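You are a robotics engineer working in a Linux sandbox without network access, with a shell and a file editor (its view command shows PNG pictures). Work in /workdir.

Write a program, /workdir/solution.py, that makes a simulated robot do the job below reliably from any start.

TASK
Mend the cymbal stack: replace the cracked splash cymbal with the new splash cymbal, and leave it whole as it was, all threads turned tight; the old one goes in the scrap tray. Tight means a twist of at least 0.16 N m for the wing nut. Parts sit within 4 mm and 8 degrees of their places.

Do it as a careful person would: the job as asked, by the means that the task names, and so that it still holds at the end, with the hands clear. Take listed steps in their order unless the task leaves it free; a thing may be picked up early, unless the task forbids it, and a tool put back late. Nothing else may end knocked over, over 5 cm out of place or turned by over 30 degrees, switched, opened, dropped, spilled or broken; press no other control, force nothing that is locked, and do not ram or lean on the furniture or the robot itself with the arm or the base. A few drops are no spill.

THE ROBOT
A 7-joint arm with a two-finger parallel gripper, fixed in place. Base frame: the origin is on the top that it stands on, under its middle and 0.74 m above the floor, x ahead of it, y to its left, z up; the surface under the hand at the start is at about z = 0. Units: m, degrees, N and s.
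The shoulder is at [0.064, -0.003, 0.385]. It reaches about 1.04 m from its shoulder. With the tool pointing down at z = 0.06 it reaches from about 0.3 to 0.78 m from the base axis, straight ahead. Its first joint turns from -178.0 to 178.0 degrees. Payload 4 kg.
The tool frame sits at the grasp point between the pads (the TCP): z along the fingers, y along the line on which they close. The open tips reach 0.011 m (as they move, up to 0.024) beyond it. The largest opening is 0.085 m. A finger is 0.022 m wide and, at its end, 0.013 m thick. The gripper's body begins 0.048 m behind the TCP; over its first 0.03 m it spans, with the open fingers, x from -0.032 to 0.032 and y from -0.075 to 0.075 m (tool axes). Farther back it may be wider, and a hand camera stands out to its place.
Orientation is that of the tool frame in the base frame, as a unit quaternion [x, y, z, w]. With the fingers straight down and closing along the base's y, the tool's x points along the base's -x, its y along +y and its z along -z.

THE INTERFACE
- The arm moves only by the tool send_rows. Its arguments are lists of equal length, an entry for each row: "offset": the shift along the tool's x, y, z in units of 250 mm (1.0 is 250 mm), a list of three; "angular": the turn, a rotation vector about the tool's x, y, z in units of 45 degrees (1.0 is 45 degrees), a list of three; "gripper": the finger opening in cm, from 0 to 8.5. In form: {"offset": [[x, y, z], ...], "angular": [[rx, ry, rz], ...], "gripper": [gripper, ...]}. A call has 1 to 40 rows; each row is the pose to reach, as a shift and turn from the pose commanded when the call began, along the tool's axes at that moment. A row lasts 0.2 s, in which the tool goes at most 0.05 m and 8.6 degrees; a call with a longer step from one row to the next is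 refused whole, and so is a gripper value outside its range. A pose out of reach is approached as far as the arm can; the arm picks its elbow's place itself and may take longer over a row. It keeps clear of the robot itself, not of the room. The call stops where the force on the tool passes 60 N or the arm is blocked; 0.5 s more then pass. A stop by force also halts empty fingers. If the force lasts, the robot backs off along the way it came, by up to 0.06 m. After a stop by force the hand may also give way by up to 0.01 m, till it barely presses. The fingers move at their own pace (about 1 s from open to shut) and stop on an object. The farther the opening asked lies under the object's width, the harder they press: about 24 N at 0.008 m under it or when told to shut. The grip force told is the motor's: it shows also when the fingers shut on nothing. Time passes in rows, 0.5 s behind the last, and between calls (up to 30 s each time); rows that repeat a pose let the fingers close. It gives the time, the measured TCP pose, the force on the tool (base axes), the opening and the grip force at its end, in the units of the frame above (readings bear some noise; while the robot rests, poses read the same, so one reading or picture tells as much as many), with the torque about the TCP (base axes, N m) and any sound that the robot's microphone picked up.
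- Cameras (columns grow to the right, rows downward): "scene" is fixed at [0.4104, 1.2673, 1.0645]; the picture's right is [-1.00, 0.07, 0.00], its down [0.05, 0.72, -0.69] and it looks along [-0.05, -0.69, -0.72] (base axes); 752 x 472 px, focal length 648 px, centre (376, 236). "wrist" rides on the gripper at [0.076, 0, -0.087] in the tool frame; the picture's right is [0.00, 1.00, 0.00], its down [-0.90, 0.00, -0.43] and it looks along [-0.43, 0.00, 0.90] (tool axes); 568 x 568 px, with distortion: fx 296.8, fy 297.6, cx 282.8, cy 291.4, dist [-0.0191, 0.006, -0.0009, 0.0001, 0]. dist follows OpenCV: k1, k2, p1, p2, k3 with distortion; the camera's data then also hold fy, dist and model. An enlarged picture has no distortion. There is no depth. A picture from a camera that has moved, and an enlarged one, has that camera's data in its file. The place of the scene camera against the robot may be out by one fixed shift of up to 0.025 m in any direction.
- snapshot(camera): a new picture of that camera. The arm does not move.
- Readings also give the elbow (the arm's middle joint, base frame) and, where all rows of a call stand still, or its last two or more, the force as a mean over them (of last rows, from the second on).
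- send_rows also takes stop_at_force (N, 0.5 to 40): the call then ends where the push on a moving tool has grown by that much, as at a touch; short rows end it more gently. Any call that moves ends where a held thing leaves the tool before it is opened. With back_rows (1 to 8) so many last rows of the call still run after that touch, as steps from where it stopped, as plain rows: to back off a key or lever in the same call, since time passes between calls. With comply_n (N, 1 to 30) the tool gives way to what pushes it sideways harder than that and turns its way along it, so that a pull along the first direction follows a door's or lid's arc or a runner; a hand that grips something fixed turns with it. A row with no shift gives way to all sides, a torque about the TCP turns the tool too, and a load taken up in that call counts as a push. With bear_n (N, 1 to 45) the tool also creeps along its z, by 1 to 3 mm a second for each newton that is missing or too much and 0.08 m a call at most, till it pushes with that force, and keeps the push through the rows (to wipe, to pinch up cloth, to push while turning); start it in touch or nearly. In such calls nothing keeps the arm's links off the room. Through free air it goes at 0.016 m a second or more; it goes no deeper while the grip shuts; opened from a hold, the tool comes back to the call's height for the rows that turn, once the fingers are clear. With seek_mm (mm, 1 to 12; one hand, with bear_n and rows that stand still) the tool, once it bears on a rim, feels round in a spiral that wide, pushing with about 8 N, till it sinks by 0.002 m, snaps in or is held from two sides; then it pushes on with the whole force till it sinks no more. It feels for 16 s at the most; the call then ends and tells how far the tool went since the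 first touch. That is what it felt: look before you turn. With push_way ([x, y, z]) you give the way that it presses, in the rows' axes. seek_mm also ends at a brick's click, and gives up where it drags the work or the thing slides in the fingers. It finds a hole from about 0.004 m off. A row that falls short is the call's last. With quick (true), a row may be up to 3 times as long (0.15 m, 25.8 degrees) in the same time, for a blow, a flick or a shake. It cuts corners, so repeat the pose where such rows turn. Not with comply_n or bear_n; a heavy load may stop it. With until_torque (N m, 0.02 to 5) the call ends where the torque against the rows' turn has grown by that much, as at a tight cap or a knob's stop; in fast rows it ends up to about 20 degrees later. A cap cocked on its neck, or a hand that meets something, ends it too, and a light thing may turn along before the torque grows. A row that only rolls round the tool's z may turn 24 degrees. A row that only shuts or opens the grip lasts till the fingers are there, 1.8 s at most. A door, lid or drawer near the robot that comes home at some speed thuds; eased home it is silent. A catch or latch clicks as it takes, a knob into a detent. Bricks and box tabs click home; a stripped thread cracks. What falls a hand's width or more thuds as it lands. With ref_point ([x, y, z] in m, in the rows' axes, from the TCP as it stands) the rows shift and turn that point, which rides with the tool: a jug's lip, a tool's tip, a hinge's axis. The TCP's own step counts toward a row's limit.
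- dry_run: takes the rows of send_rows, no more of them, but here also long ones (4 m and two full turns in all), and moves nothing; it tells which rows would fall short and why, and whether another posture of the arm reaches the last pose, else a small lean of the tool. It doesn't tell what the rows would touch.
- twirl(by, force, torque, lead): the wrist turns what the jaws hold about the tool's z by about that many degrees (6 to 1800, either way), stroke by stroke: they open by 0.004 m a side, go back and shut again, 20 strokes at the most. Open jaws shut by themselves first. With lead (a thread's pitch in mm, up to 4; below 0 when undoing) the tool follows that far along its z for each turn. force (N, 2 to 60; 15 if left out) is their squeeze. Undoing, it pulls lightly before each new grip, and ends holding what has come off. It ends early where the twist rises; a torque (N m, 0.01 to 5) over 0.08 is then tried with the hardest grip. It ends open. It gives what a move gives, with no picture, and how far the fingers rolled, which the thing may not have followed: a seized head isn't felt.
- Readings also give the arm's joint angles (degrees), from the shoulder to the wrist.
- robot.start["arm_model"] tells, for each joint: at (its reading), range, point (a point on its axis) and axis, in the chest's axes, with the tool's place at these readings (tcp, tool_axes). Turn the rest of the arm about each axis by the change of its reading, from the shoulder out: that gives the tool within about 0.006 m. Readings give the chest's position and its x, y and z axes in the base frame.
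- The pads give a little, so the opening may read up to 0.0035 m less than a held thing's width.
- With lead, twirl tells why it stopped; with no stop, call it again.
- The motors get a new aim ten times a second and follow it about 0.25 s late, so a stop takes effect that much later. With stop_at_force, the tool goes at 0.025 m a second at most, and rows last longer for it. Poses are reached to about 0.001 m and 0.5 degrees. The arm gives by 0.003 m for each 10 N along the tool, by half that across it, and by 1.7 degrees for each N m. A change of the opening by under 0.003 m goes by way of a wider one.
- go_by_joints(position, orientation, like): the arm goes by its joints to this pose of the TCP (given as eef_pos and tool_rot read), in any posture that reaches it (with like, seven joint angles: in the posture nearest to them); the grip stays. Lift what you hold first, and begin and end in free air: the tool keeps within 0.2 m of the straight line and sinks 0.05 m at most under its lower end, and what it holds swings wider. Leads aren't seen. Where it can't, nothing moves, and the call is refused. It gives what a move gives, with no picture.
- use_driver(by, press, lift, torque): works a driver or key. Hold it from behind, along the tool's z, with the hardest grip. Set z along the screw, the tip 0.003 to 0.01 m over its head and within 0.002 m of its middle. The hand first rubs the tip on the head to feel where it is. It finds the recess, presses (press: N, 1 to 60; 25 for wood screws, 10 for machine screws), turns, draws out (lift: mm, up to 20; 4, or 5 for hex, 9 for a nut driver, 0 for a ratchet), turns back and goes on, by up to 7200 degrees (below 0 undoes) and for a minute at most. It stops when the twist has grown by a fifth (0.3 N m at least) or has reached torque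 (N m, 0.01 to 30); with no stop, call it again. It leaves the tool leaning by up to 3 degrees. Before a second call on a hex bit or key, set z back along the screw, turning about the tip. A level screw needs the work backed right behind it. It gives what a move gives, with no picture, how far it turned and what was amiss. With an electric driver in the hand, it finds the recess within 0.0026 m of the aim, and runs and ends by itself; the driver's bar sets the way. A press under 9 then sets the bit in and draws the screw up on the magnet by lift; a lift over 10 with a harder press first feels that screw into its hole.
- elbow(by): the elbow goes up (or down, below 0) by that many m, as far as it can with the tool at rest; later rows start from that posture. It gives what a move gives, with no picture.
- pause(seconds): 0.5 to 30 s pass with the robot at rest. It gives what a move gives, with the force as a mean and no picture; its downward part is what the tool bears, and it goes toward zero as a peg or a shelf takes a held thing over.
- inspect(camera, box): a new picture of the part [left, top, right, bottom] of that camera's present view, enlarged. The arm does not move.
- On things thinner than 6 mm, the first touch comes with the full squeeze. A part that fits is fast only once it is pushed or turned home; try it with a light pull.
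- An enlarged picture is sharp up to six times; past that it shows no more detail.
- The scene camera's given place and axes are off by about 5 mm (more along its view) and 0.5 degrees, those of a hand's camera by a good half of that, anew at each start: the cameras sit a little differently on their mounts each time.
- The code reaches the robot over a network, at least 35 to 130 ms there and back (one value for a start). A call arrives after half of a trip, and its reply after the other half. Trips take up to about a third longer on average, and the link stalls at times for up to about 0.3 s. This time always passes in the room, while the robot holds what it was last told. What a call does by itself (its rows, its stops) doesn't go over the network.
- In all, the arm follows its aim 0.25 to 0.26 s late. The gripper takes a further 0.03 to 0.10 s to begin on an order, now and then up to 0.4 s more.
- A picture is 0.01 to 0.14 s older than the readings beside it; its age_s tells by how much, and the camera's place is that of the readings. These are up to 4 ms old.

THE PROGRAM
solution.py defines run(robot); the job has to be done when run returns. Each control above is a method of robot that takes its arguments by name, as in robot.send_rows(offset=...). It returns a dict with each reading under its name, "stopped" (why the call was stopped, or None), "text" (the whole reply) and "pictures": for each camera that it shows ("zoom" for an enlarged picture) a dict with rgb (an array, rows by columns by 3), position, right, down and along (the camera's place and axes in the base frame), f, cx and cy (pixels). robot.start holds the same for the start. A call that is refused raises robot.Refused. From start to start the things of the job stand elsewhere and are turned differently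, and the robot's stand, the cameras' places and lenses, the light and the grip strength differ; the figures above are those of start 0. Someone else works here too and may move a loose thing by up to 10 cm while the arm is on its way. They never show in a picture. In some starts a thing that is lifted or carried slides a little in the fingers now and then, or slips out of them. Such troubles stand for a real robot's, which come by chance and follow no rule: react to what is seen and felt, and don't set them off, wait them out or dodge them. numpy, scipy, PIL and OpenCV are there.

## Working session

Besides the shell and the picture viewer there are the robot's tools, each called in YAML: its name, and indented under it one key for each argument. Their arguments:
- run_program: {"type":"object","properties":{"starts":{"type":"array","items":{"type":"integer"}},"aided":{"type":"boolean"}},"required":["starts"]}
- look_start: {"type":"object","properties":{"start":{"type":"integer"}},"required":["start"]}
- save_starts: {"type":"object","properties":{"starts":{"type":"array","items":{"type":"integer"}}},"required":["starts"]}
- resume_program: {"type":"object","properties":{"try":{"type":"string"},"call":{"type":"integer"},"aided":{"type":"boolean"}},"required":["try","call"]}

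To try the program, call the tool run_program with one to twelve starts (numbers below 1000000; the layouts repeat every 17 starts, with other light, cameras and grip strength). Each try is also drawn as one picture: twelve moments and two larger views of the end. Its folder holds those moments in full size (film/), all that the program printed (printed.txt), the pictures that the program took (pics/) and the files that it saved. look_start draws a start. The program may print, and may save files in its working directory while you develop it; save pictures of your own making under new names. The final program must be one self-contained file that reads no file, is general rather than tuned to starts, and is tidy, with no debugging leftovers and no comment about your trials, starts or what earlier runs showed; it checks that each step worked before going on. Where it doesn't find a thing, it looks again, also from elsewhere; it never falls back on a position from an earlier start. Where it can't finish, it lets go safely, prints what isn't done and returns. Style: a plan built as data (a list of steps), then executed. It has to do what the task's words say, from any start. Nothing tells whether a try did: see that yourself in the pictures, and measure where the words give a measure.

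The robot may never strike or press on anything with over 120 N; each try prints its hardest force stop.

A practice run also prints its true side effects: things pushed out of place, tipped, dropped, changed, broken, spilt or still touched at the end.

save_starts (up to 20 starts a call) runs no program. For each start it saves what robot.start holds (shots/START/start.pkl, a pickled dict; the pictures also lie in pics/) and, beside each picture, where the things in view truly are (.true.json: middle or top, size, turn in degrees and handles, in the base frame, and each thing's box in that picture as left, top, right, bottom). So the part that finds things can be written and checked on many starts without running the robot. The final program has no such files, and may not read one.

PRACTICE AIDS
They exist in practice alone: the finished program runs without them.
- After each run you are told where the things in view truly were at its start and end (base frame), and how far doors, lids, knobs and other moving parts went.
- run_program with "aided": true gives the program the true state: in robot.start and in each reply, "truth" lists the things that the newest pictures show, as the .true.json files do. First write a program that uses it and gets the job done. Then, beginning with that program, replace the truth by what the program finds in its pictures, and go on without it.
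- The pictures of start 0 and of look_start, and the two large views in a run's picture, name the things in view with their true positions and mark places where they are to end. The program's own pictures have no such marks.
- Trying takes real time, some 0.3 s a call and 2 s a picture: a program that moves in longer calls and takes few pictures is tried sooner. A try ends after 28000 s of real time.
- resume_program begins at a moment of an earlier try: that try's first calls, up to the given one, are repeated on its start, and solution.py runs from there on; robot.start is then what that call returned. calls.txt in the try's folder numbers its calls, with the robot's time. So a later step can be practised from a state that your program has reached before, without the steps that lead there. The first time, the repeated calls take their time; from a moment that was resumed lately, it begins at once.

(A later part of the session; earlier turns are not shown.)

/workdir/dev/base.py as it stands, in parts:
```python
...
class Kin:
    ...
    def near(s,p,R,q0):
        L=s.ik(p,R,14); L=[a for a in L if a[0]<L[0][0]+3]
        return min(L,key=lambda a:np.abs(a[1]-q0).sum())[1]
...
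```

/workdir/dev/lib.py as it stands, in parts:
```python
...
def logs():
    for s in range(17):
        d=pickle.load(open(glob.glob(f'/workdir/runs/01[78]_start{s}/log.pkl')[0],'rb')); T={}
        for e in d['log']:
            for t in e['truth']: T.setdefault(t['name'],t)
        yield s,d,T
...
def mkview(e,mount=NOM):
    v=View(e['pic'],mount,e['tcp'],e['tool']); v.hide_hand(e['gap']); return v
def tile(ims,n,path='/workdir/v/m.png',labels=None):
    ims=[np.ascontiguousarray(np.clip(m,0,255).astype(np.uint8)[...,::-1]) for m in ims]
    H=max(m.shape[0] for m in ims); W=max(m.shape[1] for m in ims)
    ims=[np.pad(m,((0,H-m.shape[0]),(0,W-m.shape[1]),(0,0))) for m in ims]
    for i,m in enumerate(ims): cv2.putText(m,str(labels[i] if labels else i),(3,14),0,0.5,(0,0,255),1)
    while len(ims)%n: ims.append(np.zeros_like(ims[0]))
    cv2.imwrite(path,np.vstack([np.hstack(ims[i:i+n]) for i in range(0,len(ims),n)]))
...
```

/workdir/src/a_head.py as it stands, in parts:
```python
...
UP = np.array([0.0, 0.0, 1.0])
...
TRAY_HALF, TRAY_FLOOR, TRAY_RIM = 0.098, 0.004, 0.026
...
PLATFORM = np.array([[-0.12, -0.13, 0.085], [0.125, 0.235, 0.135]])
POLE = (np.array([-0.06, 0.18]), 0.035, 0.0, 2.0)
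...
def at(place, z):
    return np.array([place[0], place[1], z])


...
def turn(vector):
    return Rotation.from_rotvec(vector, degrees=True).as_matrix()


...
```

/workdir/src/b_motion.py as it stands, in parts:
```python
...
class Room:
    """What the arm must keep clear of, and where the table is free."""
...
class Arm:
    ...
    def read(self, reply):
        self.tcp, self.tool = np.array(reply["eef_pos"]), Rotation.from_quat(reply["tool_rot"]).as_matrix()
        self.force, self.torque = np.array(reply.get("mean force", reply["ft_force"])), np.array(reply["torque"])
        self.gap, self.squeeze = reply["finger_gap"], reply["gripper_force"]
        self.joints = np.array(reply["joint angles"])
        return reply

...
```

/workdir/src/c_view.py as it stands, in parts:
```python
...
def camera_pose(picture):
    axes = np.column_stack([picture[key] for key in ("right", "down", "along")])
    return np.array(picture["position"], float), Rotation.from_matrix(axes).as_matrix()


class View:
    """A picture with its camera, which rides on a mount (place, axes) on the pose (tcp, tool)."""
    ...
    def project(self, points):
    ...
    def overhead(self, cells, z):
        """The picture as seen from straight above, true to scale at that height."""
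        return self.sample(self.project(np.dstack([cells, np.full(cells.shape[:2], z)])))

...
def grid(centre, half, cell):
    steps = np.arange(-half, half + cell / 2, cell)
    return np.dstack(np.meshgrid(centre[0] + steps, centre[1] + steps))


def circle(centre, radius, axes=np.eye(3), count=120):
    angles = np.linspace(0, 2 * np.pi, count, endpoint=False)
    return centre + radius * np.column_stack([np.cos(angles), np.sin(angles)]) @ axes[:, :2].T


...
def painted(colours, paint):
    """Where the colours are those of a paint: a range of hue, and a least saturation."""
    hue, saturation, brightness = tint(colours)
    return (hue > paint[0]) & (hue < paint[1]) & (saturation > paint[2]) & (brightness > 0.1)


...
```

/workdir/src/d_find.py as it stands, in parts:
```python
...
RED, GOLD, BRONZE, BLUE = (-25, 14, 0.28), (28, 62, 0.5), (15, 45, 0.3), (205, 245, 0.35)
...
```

```bash
cd /workdir && cat > dev/t5.py <<'EOF'
exec(open('dev/lib.py').read())
M=pickle.load(open('dev/mounts.pkl','rb')); ims=[];lab=[]
for s,d,T in logs():
    if s not in (0,3,7,10,14,16): continue
    C=np.array(T['cymbal stand']['centre']); cells=grid(C,0.6,0.005)
    row=[];row2=[]
    for e in d['log'][1:3]:
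        v=mkview(e,M[s][0]); c,ok=v.overhead(cells,0); c=cv2.GaussianBlur(c,(0,0),0.6)
        L=np.log(c+6); ch=np.dstack([L[...,0]-L[...,1],L[...,1]-L[...,2],L[...,1]])
        r=np.linalg.norm(cells-C[:2],axis=2); ref=np.median(ch[ok&(r>0.11)&(r<0.16)],axis=0); dd=ch-ref
        row.append(c*ok[...,None]); row2.append(np.dstack([128+dd[...,0]*700,128+dd[...,1]*700,128+dd[...,2]*0])*ok[...,None])
    ims+=row+row2; lab+=[s]*4
tile(ims,8,labels=lab)
EOF
python3 dev/t5.py
```

```text
(no output)
```

View /workdir/v/m.png

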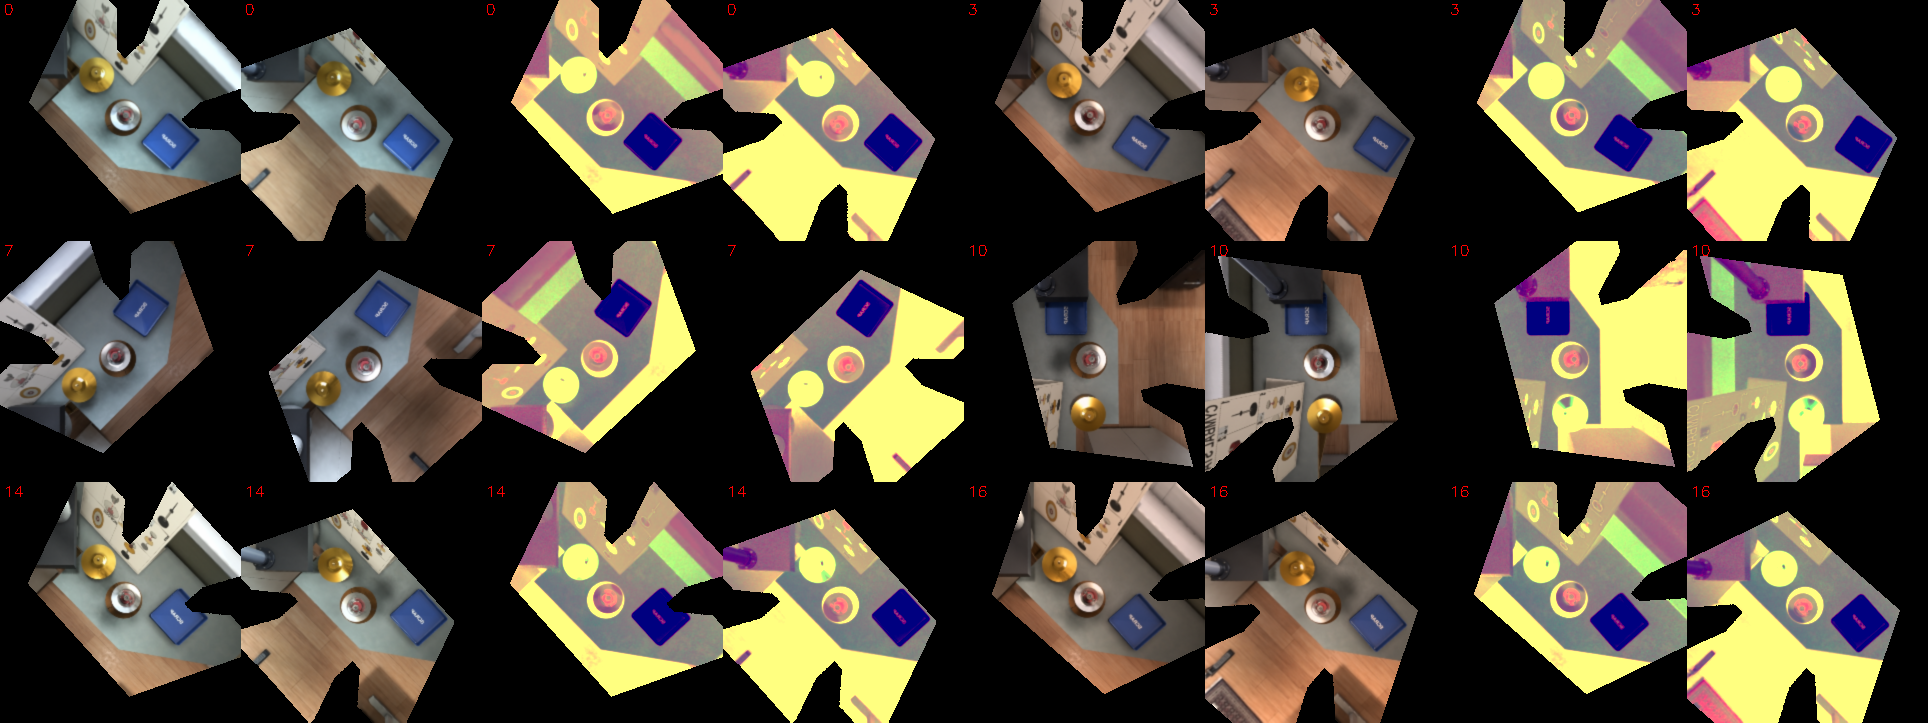

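```bash
cd /workdir && cat >> src/d_find.py <<'EOF'
def disc(radius):
    return cv2.getStructuringElement(cv2.MORPH_ELLIPSE, (2 * radius + 1,) * 2)


def reshaped(mask, operation, radius):
    return cv2.morphologyEx(mask.astype(np.uint8), operation, disc(radius)) > 0


def regions(mask, least):
    labels, count = ndimage.label(mask)
    return [labels == i + 1 for i in np.flatnonzero(np.bincount(labels.ravel(), minlength=count + 1)[1:] >= least)]


def map_table(views, stack):
    """Cells round the stack, and for each: bare table, open floor, or covered by the printed chart that stands there."""
    cells = grid(stack, 0.75, Room.CELL)
    around = np.abs(np.linalg.norm(cells - stack[:2], axis=2) - 0.14) < 0.04
    table, floor, chart = np.zeros((3, *around.shape), bool)
    for view in views:
        colours, clear = view.overhead(cells, 0.0)
        tone = np.log(cv2.GaussianBlur(colours, (0, 0), 0.7) + 6)
        shades = np.dstack([tone[..., :2] - tone[..., 1:], tone[..., 1]])
        sample = shades[around & clear][::5]
        if len(sample) < 100:
            continue
        alike = np.linalg.norm(sample[:, None, :2] - sample[:, :2], axis=2) < 0.04
        shades -= np.median(sample[alike[alike.sum(1).argmax()]], axis=0)
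        warmth, slope = shades[..., :2].sum(2), np.hypot(*np.gradient(shades[..., 2]))
        plain = clear & (np.linalg.norm(shades[..., :2], axis=2) < 0.1) & (slope < 0.07)
        for region in regions(reshaped(plain, cv2.MORPH_OPEN, 1), 100):
            if (region & around).sum() > 40:
                table |= region
        floor |= reshaped(clear & (warmth > 0.4), cv2.MORPH_OPEN, 2)
        pale = clear & (warmth > 0.1) & (warmth < 0.42) & (shades[..., 2] > -0.15)
        for region in regions(reshaped(pale, cv2.MORPH_OPEN, 1), 200):
            board = ndimage.binary_fill_holes(reshaped(region, cv2.MORPH_CLOSE, 3))
            inside = reshaped(board, cv2.MORPH_ERODE, 3)
            if inside.sum() > 300 and (slope[inside] > 0.1).mean() > 0.1:
                chart |= board
    return cells, table, floor, chart & ~table


def spot_tray(views, near, half=0.6):
    """The middle and heading of the tray, and the share of it that is seen blue."""
    cell = 0.003
    cells = grid(near, half, cell)
    blue, other = np.zeros((2, *cells.shape[:2]), bool)
    for view in views:
        colours, clear = view.overhead(cells, TRAY_RIM)
        paint = painted(colours, BLUE)
        blue |= clear & paint
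        other |= clear & ~paint & ~behind_platform(view, np.dstack([cells, np.full(cells.shape[:2], TRAY_RIM)]))
    evidence = np.where(blue & ~other, 1, np.where(other & ~blue, -1, 0)).astype(np.float32)
    offsets = grid((0, 0), round(1.45 * TRAY_HALF / cell) * cell, cell)
    best = (0.0, np.array(near[:2]), 0.0)
    for heading in range(0, 90, 3):
        square = (np.abs(offsets @ turn(UP * heading)[:2, :2]).max(axis=2) < TRAY_HALF).astype(np.float32)
        score = cv2.filter2D(evidence, -1, square / square.sum(), borderType=cv2.BORDER_CONSTANT)
        if score.max() > best[0]:
            best = (float(score.max()), cells[score > score.max() - 0.004].mean(0), heading)
    return best[1], best[2], best[0]


def behind_platform(view, points):
    """Where the robot's own platform is in the line of sight."""
    k = (PLATFORM[1, 2] - points[..., 2:]) / (view.place[2] - points[..., 2:])
    crossing = (points + k * (view.place - points))[..., :2]
    return ((crossing > PLATFORM[0, :2] - 0.015) & (crossing < PLATFORM[1, :2] + 0.015)).all(axis=-1)


EOF
cat > dev/t5.py <<'EOF'
exec(open('dev/lib.py').read())
M=pickle.load(open('dev/mounts.pkl','rb')); ims=[];lab=[]
for s,d,T in logs():
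    C=np.array(T['cymbal stand']['centre']); t=time.process_time()
    V=[mkview(e,M[s][0]) for e in d['log'][:3]]
    cells,table,floor,chart=map_table(V,C)
    p,h,sc=spot_tray(V,C); Y=T['scrap tray']; print(s,(p-Y.get('top',Y.get('centre'))[:2])*1e3,(h-Y['yaw']+45)%90-45,round(sc,2),round(time.process_time()-t,1))
    im=np.zeros(table.shape+(3,)); im[floor]=(120,70,0); im[chart]=(255,255,255); im[table]=(0,140,0)
    def px(P): return (np.array(P)[...,:2]-cells[0,0])/0.005
    L=T['cymbal leaflet']; Rz=turn(UP*L['yaw']); k=np.array([[1,1,0],[1,-1,0],[-1,-1,0],[-1,1,0]])*np.array([.21,.0965,0])
    cv2.polylines(im,[np.round(px(L['centre']+k@Rz.T)).astype(np.int32)],True,(255,0,0))
    Rz=turn(UP*T['cymbal stand']['yaw']); k=np.array([[.32,.37,0],[.32,-.165,0],[-.17,-.165,0],[-.6,.14,0],[-.6,.37,0]])
    cv2.polylines(im,[np.round(px(C+k@Rz.T)).astype(np.int32)],False,(0,100,255))
    ims.append(im)
tile(ims,6)
EOF
python3 dev/t5.py
```

```text
0 [-5. -1.] 0.0 0.94 1.4
1 [1.5 3.5] 0.0 0.93 1.7
2 [-2. -2.] 0.0 0.92 1.6
3 [-3. -3.] 1.0 0.9 1.3
4 [-4.5 -2.5] 0.0 0.94 1.4
5 [-3.  -1.5] 0.0 0.9 1.3
6 [-1.  3.] 0.0 0.93 1.5
7 [-2.   2.5] 0.0 0.93 1.4
8 [-4.5 -1.5] -1.0 0.93 1.1
9 [-2.  -2.5] -1.0 0.89 1.1
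10 [0. 5.] 0.0 0.64 1.4
11 [-2.  5.] 1.0 0.9 1.1
12 [-3. -3.] -1.0 0.92 1.1
13 [-3. -3.] 0.0 0.91 1.5
14 [-4.5  0.5] 1.0 0.92 1.5
15 [-4.  0.] 0.0 0.92 1.1
16 [-2.5 -1.5] -1.0 0.84 1.1
```

View /workdir/v/m.png

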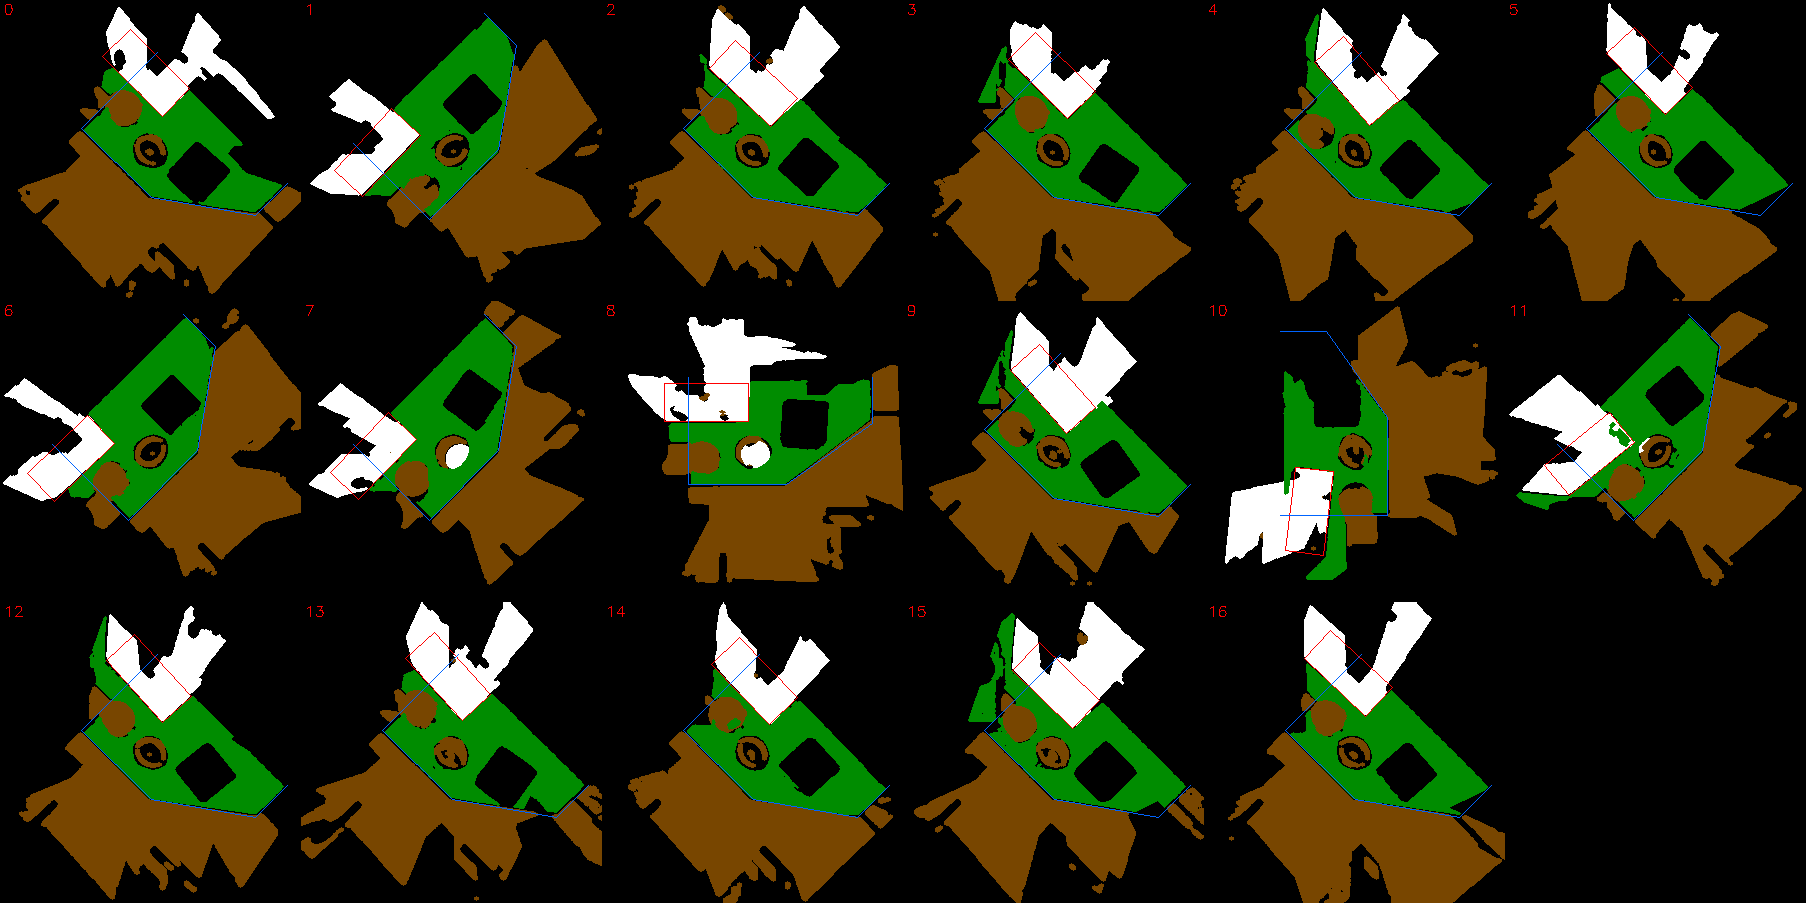

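```bash
cd /workdir && cat > dev/t6.py <<'EOF'
exec(open('dev/lib.py').read())
M=pickle.load(open('dev/mounts.pkl','rb')); ims=[];lab=[]
for s,d,T in logs():
    if s not in (0,10,14): continue
    m,val=M[s]; C=val[9:11]; a=T['wing nut']['yaw']
    for e in d['log'][4:]:
        v=mkview(e,m); g=grid((0,0),0.035,0.0002)@turn(UP*a)[:2,:2].T+C
        c,ok=v.overhead(g,0.159); c=255*(c/255)**.7
        for k in range(-3,4):
            for j in (-1,0,1): c[175+j*25-1:175+j*25+1,175+k*50-1:175+k*50+1]=(0,255,0)
        ims.append(c); lab.append(f'{s} {a}')
tile(ims,5,labels=lab); print(T['wing nut'])
EOF
python3 dev/t6.py
```

```text
{'name': 'wing nut', 'centre': [0.361, 0.318, 0.147], 'size': [0.05, 0.022, 0.023], 'yaw': -135.0, 'tilt': 0, 'foot_top_z': [0.136, 0.159]}
```

View /workdir/v/m.png

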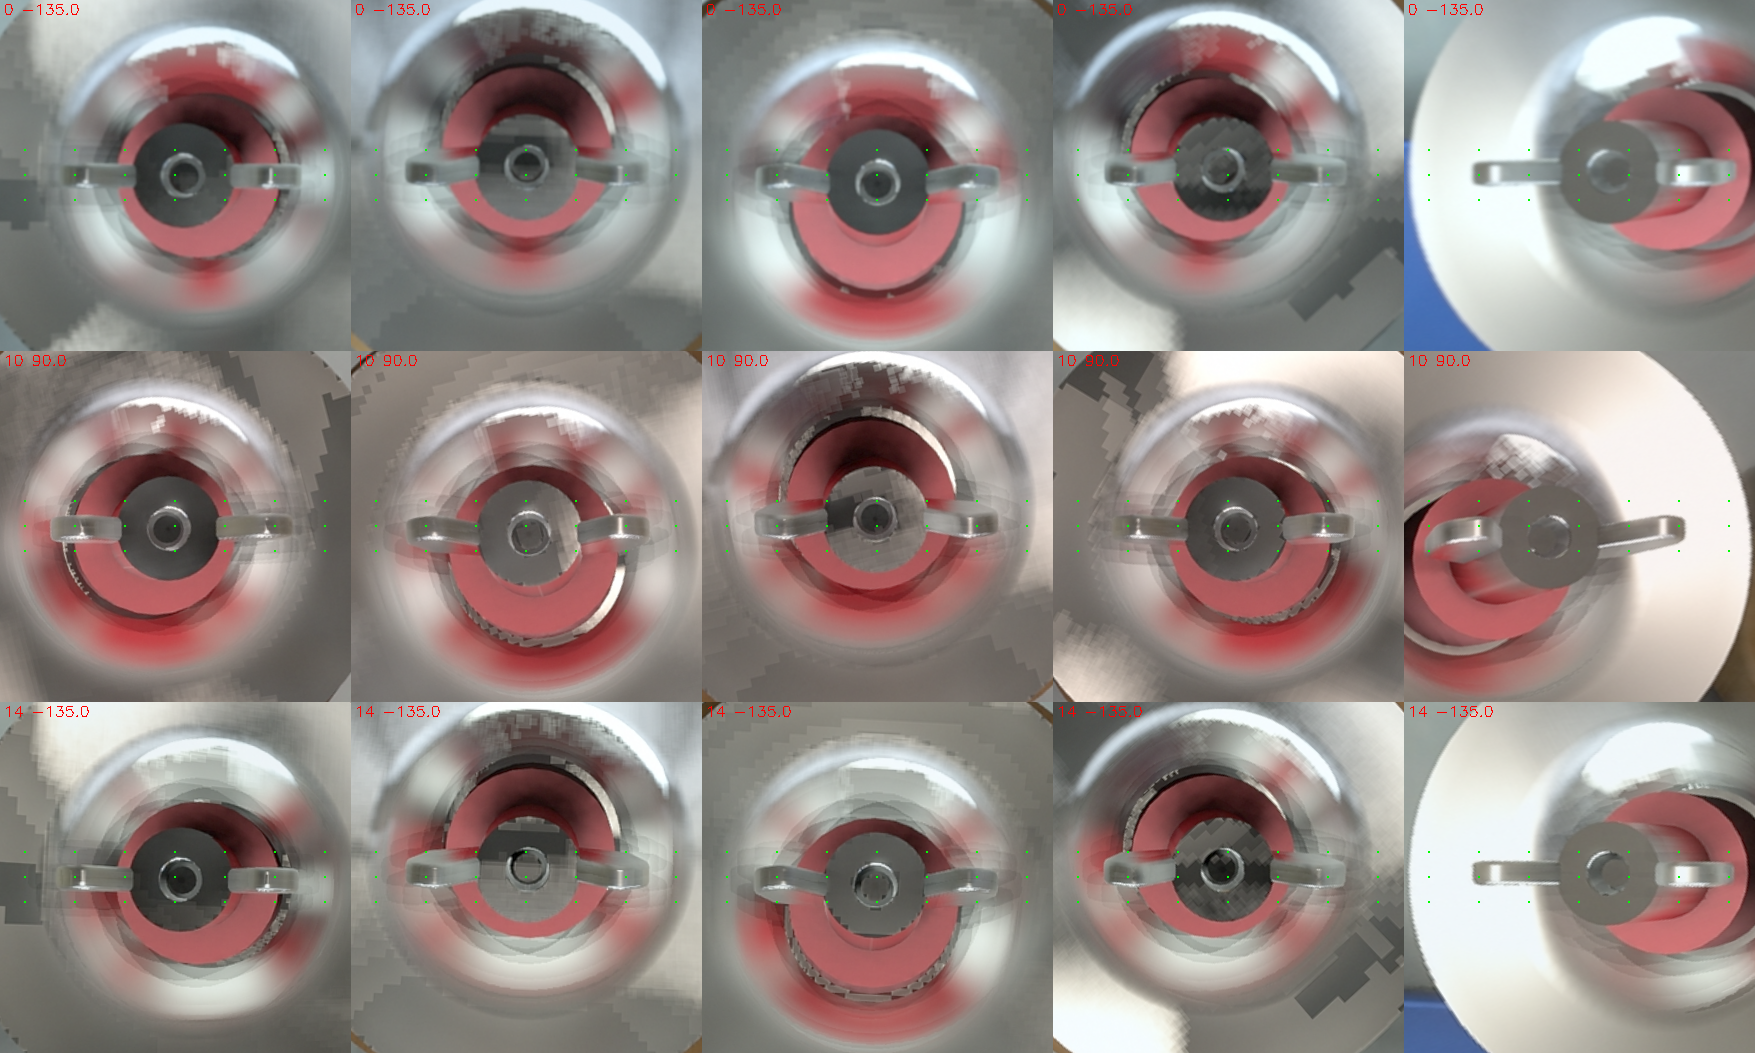

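```bash
cd /workdir && python3 - <<'EOF'
exec(open('dev/lib.py').read())
ims=[]
for s in (10,14,8,7):
    pic=pickle.load(open(f'shots/{s}/start.pkl','rb'))['pictures']['scene']; v=View(pic,camera_pose(pic))
    c=v.project(np.array([0,0.1,0.4])); k=3
    im=cv2.resize(255*(v.rgb/255)**.6,None,fx=k,fy=k,interpolation=cv2.INTER_CUBIC)
    P=[np.array([x,y,z]) for x in PLATFORM[:,0] for y in PLATFORM[:,1] for z in PLATFORM[:,2]]+[at(POLE[0],z) for z in np.arange(.1,1.2,.1)]
    for p in v.project(np.array(P))*k+1: cv2.circle(im,tuple(int(x) for x in p),3,(255,0,0),-1)
    x0=int(np.clip(c[0]*k-350,0,752*k-700)); ims.append(cv2.resize(im[:1300,x0:x0+700],None,fx=.68,fy=.68,interpolation=cv2.INTER_AREA))
tile(ims,4)
EOF
```

```text
(no output)
```

View /workdir/v/m.png

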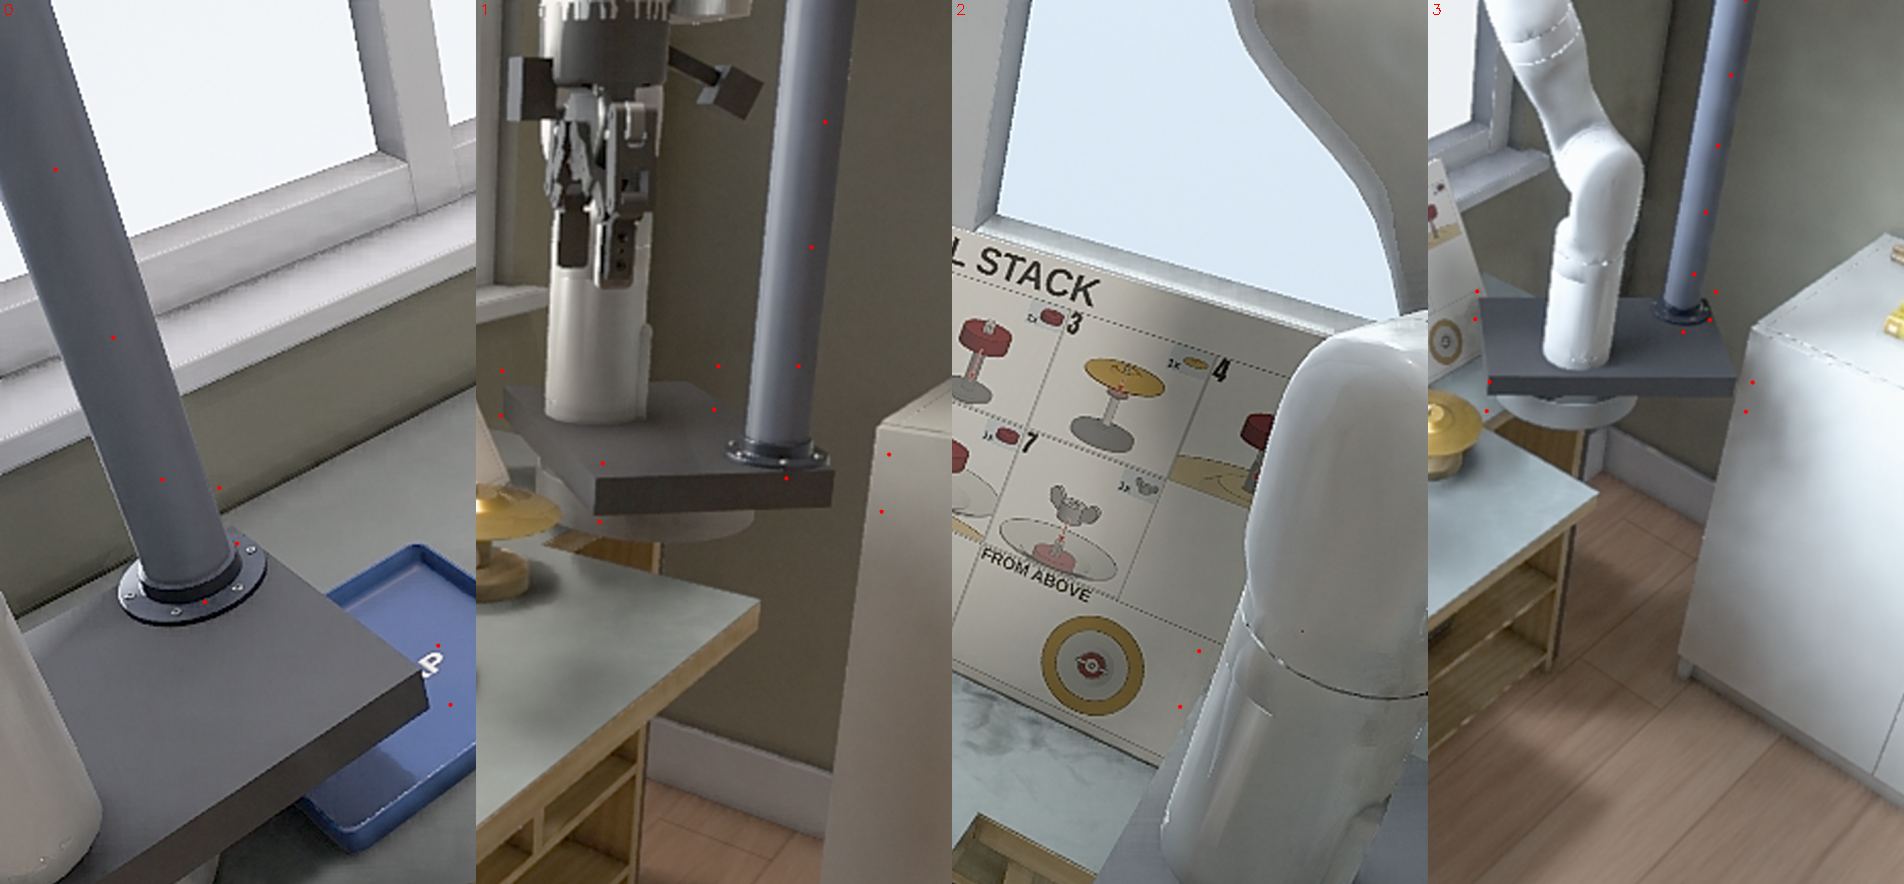

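```bash
cd /workdir && cat > dev/t7.py <<'EOF'
exec(open('dev/lib.py').read())
M=pickle.load(open('dev/mounts.pkl','rb')); ims=[];lab=[]
for s,d,T in logs():
    if s!=10: continue
    for z in (0.1,0.115):
      for e in d['log'][:3]:
        v=mkview(e,M[s][0]); g=grid((0,0.2),0.2,0.001)
        c,ok=v.overhead(g,z); c=255*(c/255)**.5*ok[...,None]
        c[::20,::20]=(0,255,0); c[::100]=c[::100]*.5+(0,120,0); c[:,::100]=c[:,::100]*.5+(0,120,0)
        ims.append(c); lab.append(f'{z} cam {np.round(v.place,2)}')
tile(ims,3,labels=lab)
EOF
python3 dev/t7.py
```

```text
(no output)
```

View /workdir/v/m.png

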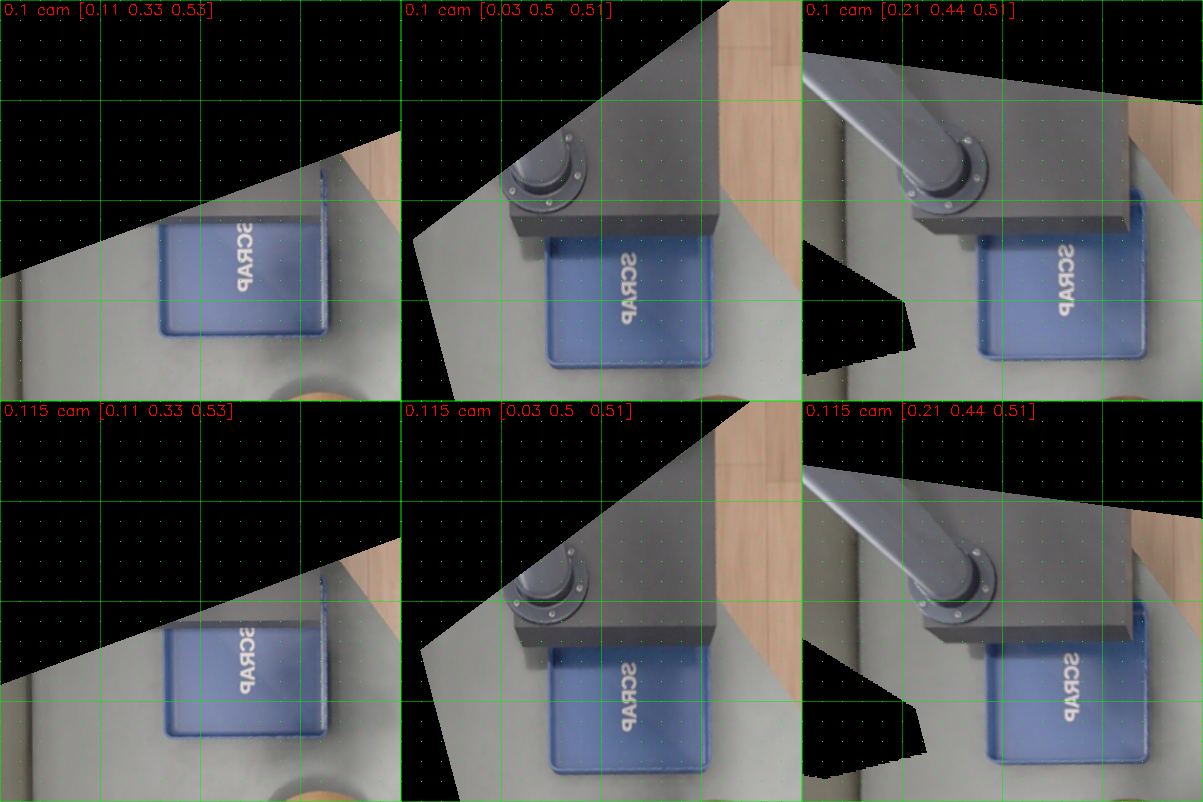

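```bash
cd /workdir && for r in 011 012 013 014; do echo "=== $r"; sed -n '/^def run/,$p' runs/${r}_start8/solution.py | cut -c1-220; done | head -190
```

```text
=== 011
def run(robot):
    a=Arm(robot)
    C=np.array([0.53,0.02,0])
    H=-50; d=hd(H)
    a.move(C+0.25*Z,g=2.0)
    a.move(C-0.1*d+0.27*Z,side(H,90,1)); a.move(C-0.1*d+0.25*Z,side(H,16,1)); print(a.last['joint angles'])
    R=side(H,16,1); z=R[:,2]
    rim=C-0.054*d+0.1403*Z
    G=rim-0.005*z       # tips 18 mm in
    a.move(G-0.04*z); zoom(a,'wrist',C+0.13*Z,0.07)
    a.fine(G,tag='at'); a.grip(0); a.truth(show=['chime','felt']); zoom(a,'wrist',C+0.13*Z,0.07)
    a.move(a.p+0.04*Z,step=0.005,tag='lift',stop_at_force=5); a.truth(show=['chime','felt']); zoom(a,'wrist',C+0.17*Z,0.07)
    robot.pause(seconds=2); a.note(robot.pause(seconds=2),'w'); print(a.last['mean force'] if 'mean force' in a.last else a.last.keys())
    P=np.array([0.67,0.10,0])
    def rimat(t):
        t=math.radians(t); return P-d*(-0.0205+0.0745*math.cos(t)-0.0193*math.sin(t))+Z*(0.0745*math.sin(t)+0.0193*math.cos(t))
    R=side(H,40,1); z=R[:,2]
    a.move(rimat(24)+0.13*Z-0.005*z,step=0.02)
    a.move(rimat(24)+0.015*Z-0.005*z,R,step=0.02,tag='over'); a.truth(show=['chime','felt'])
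    a.move(rimat(24)-0.01*Z-0.005*z,step=0.003,stop_at_force=2); print(rimat(24)-0.005*z)
    a.sync(); off=a.p-(rimat(24)-0.005*z)
    a.grip(1.2); a.truth(show=['chime'])
    for t in (16,8,3):
        a.move(rimat(t)+off-0.005*z-0.004*z*(24-t)/21+0.005*R[:,1],R,step=0.003,stop_at_force=4,tag='rock'); a.truth(show=['chime'])
    zoom(a,'wrist',P+0.01*Z,0.07)
    a.move(a.p-0.03*d,step=0.005); a.truth(show=['chime','felt'])
    a.move(a.p+0.1*Z)
    zoom(a,'wrist',P+0.01*Z,0.07)
=== 012
def run(robot):
    a=Arm(robot)
    C=np.array([0.53,0.02,0]); N=np.array([0.309,0.043,0]); TR=np.array([0.785,-0.118,0])
    a.move(a.p+0.1*Z); a.move(C+0.22*Z,side(-50,90,1),g=5)
    a.fine(C+0.134*Z); a.grip(3.0); a.move(C+0.2*Z,step=0.01,tag='felt'); zoom(a,'wrist',C+0.17*Z,0.05)
    F=np.array([0.6,-0.14,0]); a.move(F+0.2*Z); a.move(F+0.04*Z); a.move(F+0.015*Z,step=0.005,stop_at_force=2); a.grip(5); a.move(F+0.24*Z)
    def rim(B,top,d,t):
        t=math.radians(t); u,w=0.094,-0.01475
        return B+Z*(top-0.0015)+0.018*d-d*(u*math.cos(t)-w*math.sin(t))+Z*(u*math.sin(t)+w*math.cos(t))
    def take(B,top,H,P,name):
        d=hd(H); R=side(H,P,1); z=R[:,2]; y=R[:,1]
        G=rim(B,top,d,0)+0.005*z+0.009*y
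        a.move(G-0.05*z+0.08*Z,R,g=2.4); a.move(G-0.05*z,tag='pre'); print(a.last['joint angles']); a.fine(G,tag='at')
        t=P+9.6
        off=a.p-G
        a.move(rim(B,top,d,t)+0.005*z+0.0112*y+off,step=0.004,tag='raise'); a.truth(show=[name])
        a.move(rim(B,top,d,t)+0.005*z+0.005*y+off,g=1.2,step=0.002)
        a.move(rim(B,top,d,t)+0.005*z+off,g=0,step=0.002,hold=2,tag='shut'); a.truth(show=[name]); zoom(a,'wrist',B+top*Z,0.09)
    take(C,0.109,-52,-3,'cracked')
    a.move(a.p+0.06*Z,step=0.005,stop_at_force=5,tag='lift'); a.truth(show=['cracked','felt']); a.note(robot.pause(seconds=2),'w'); print(a.last['mean force'])
    zoom(a,'wrist',C+0.15*Z,0.09)
    H=-45; d=hd(H); R=side(H,22,1); t=math.radians(31.6)
    far=TR+0.074*d+0.004*Z; G=far-0.147*(d*math.cos(t)-Z*math.sin(t))
    a.move(np.r_[G[:2],0.19]); a.move(G+0.02*Z,R,tag='overtray'); print(a.last['joint angles'])
    a.move(G-0.01*Z,step=0.004,stop_at_force=1.5); a.truth(show=['cracked']); print(G)
    a.sync(); a.grip(1.6); a.truth(show=['cracked'])
    a.move(a.p-0.022*d-0.015*Z,step=0.003,stop_at_force=4,tag='ease'); a.truth(show=['cracked'])
    a.move(a.p-0.03*d,step=0.003,stop_at_force=4,tag='out'); a.truth(show=['cracked'])
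    a.move(a.p+0.15*Z)
    a.move(C-0.1*hd(-60)+0.22*Z,side(-60,3,1))
    take(N,0.082,-85,3,'new')
    a.move(a.p+0.1*Z,step=0.005,stop_at_force=5,tag='lift'); a.truth(show=['new','holder']); zoom(a,'wrist',N+0.18*Z,0.09)
=== 013
def run(robot):
    a=Arm(robot); a.g=0
    C=np.array([0.53,0.02,0])
    def pose(): return np.array(a.last['eef_pos']),Rot.from_quat(a.last['tool_rot']).as_matrix()
    def get(name,near):
        L=[t for c in ('wrist',) for t in robot.snapshot(camera=c)['truth'] if name in t['name']]
        t=min(L,key=lambda t:np.linalg.norm(np.array(t['centre'])-near)); print('  >',name,t['centre'],t['yaw'],t['tilt']); return np.array(t['centre'])
    p,R=pose(); hole=R.T@(np.array([0.309,0.045,0.176])+0.008*(0.975*Z+0.22*hd(-85))-p); print(hole)
    R=side(-52,-3,1)
    a.move(C+0.2*Z-R@hole,R); a.fine(C+0.156*Z-R@hole+0.0015*R[:,0],tag='over'); zoom(a,'wrist',C+0.15*Z,0.09)
    a.move(a.p-0.06*Z,step=0.004,stop_at_force=3,tag='down'); get('new',C)
    a.sync(); a.grip(1.2); get('new',C); a.move(a.p-0.007*Z,step=0.003,g=2.2); get('new',C); a.move(a.p-0.05*R[:,2],step=0.01,stop_at_force=3); get('new',C)
    a.move(a.p+0.14*Z); a.move(C+0.25*Z,side(-50,90,1),g=5)
    F=np.array([0.599,-0.139,0]); a.move(F+0.25*Z); a.move(F+0.05*Z); a.fine(F+0.025*Z); a.grip(3); a.move(F+0.2*Z); a.move(C+0.2*Z)
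    a.fine(C+0.18*Z+0.002*a.R[:,0]); get('felt',C+0.16*Z); zoom(a,'wrist',C+0.16*Z,0.04)
    a.move(a.p-0.055*Z,step=0.004,stop_at_force=3,tag='down'); a.sync(); a.grip(5); get('felt',C+0.12*Z); a.move(C+0.23*Z)
    P=np.array([0.672,0.101,0]); H=-50; d=hd(H); R=side(H,40,1); z=R[:,2]; y=R[:,1]
    def rimat(t):
        t=math.radians(t); return P-d*(-0.0205+0.0745*math.cos(t)-0.0193*math.sin(t))+Z*(0.0745*math.sin(t)+0.0193*math.cos(t))
    G=rimat(0)-0.0105*z+0.0055*y
    a.move(G-0.03*d+0.2*Z,R,g=1.4); a.move(G-0.03*d+0.02*Z); a.fine(G-0.02*d,tag='pre'); off=a.p-(G-0.02*d); a.move(G+off,step=0.004,stop_at_force=3,tag='in'); get('chime',P)
    for t in (8,16,24):
        a.move(rimat(t)-0.0105*z+0.0062*y+off,step=0.004,tag='rock'); get('chime',P)
    a.move(rimat(24)-0.0105*z+0.001*y+off,g=0,step=0.002,hold=2,tag='shut'); get('chime',P); zoom(a,'wrist',P+0.02*Z,0.07)
    a.move(a.p+0.03*Z,step=0.01); R=side(H,16,1); a.move(a.p+0.1*Z,R,step=0.02);  c=get('chime',P); f=get('felt',c); zoom(a,'wrist',c,0.07)
    p,R=pose(); hole=R.T@((c+f)/2-0.009*Z-p); print(hole)
    a.move(C+0.19*Z-R@hole,step=0.02); a.fine(C+0.156*Z-R@hole+0.001*R[:,0],tag='over'); zoom(a,'wrist',C+0.16*Z,0.06)
    a.move(a.p-0.045*Z,step=0.004,stop_at_force=3,tag='down'); get('chime',C); get('felt',C+0.13*Z)
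    a.sync(); a.grip(1.6); a.move(a.p-0.04*R[:,2],step=0.01,stop_at_force=3); get('chime',C); get('felt',C+0.13*Z)
    a.move(a.p+0.1*Z); a.move(C+0.25*Z,side(-50,90,1),g=3.5)
=== 014
def run(robot):
    a=Arm(robot)
    C=np.array([0.53,0.02,0])
    def get(name):
        L=[t for t in robot.snapshot(camera='wrist')['truth'] if name in t['name']]
        t=L[0]; print('  >',name,t['centre'],t['yaw'],t['tilt']); return np.array(t['centre'])
    if a.last['time']>5:
        P=np.array([0.439,0.14,0])
        a.move(P+0.25*Z,down(158),g=3.4); a.move(P+0.08*Z); zoom(a,'wrist',P+0.01*Z,0.04); a.fine(P+0.028*Z); a.grip(0); a.move(P+0.21*Z); a.move(C+0.2*Z); c=get('nut'); zoom(a,'wrist',c,0.04)
        off=np.array(a.last['eef_pos'])-c; print(off)
        a.fine(C+off+0.166*Z+0.001*hd(158),tag='over'); zoom(a,'wrist',C+0.16*Z,0.04)
        a.move(a.p-0.02*Z,step=0.003,stop_at_force=4,tag='down'); get('nut'); a.sync()
        a.move(a.p,down(68),ang=23,bear_n=4,tag='turn'); a.sync(); get('nut')
        a.move(a.p,down(-22),ang=23,bear_n=4,tag='turn'); a.sync(); get('nut')
        p=a.p.copy(); a.move(p+0.002*Z,hold=2,tag='pull'); get('nut'); a.move(p)
        for i in range(2):
            a.grip(6.2,''); a.move(a.p,down(68),ang=23); a.move(a.p,down(158),ang=23); a.grip(0,'')
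            a.move(a.p-0.0003*Z,down(68),ang=23); a.move(a.p-0.0003*Z,down(-22),ang=23,tag='turn'); get('nut')
        p=a.p.copy(); a.move(p+0.003*Z,hold=2,tag='pull'); get('nut')
    else:
        a.move(C+0.22*Z,down(90),g=3.4); a.move(C+0.22*Z,down(0)); a.fine(C+0.163*Z); a.grip(0)
        for k in range(1,7):
            a.move(a.p,down(8*k),hold=3,tag='undo'); get('nut'); print([l for l in a.last['text'].split('\n') if 'mean' in l])
        a.move(a.p,down(120),ang=23); get('nut')
        a.move(a.p,down(-45),ang=5,until_torque=0.1,tag='do'); get('nut'); a.sync()
        for k in range(8):
            a.move(a.p,a.R@Rot.from_rotvec([0,0,8],degrees=True).as_matrix(),hold=3,tag='do'); get('nut'); print(a.last['tool_rot'])
            if abs(a.last['torque'][2])>0.45: break
```

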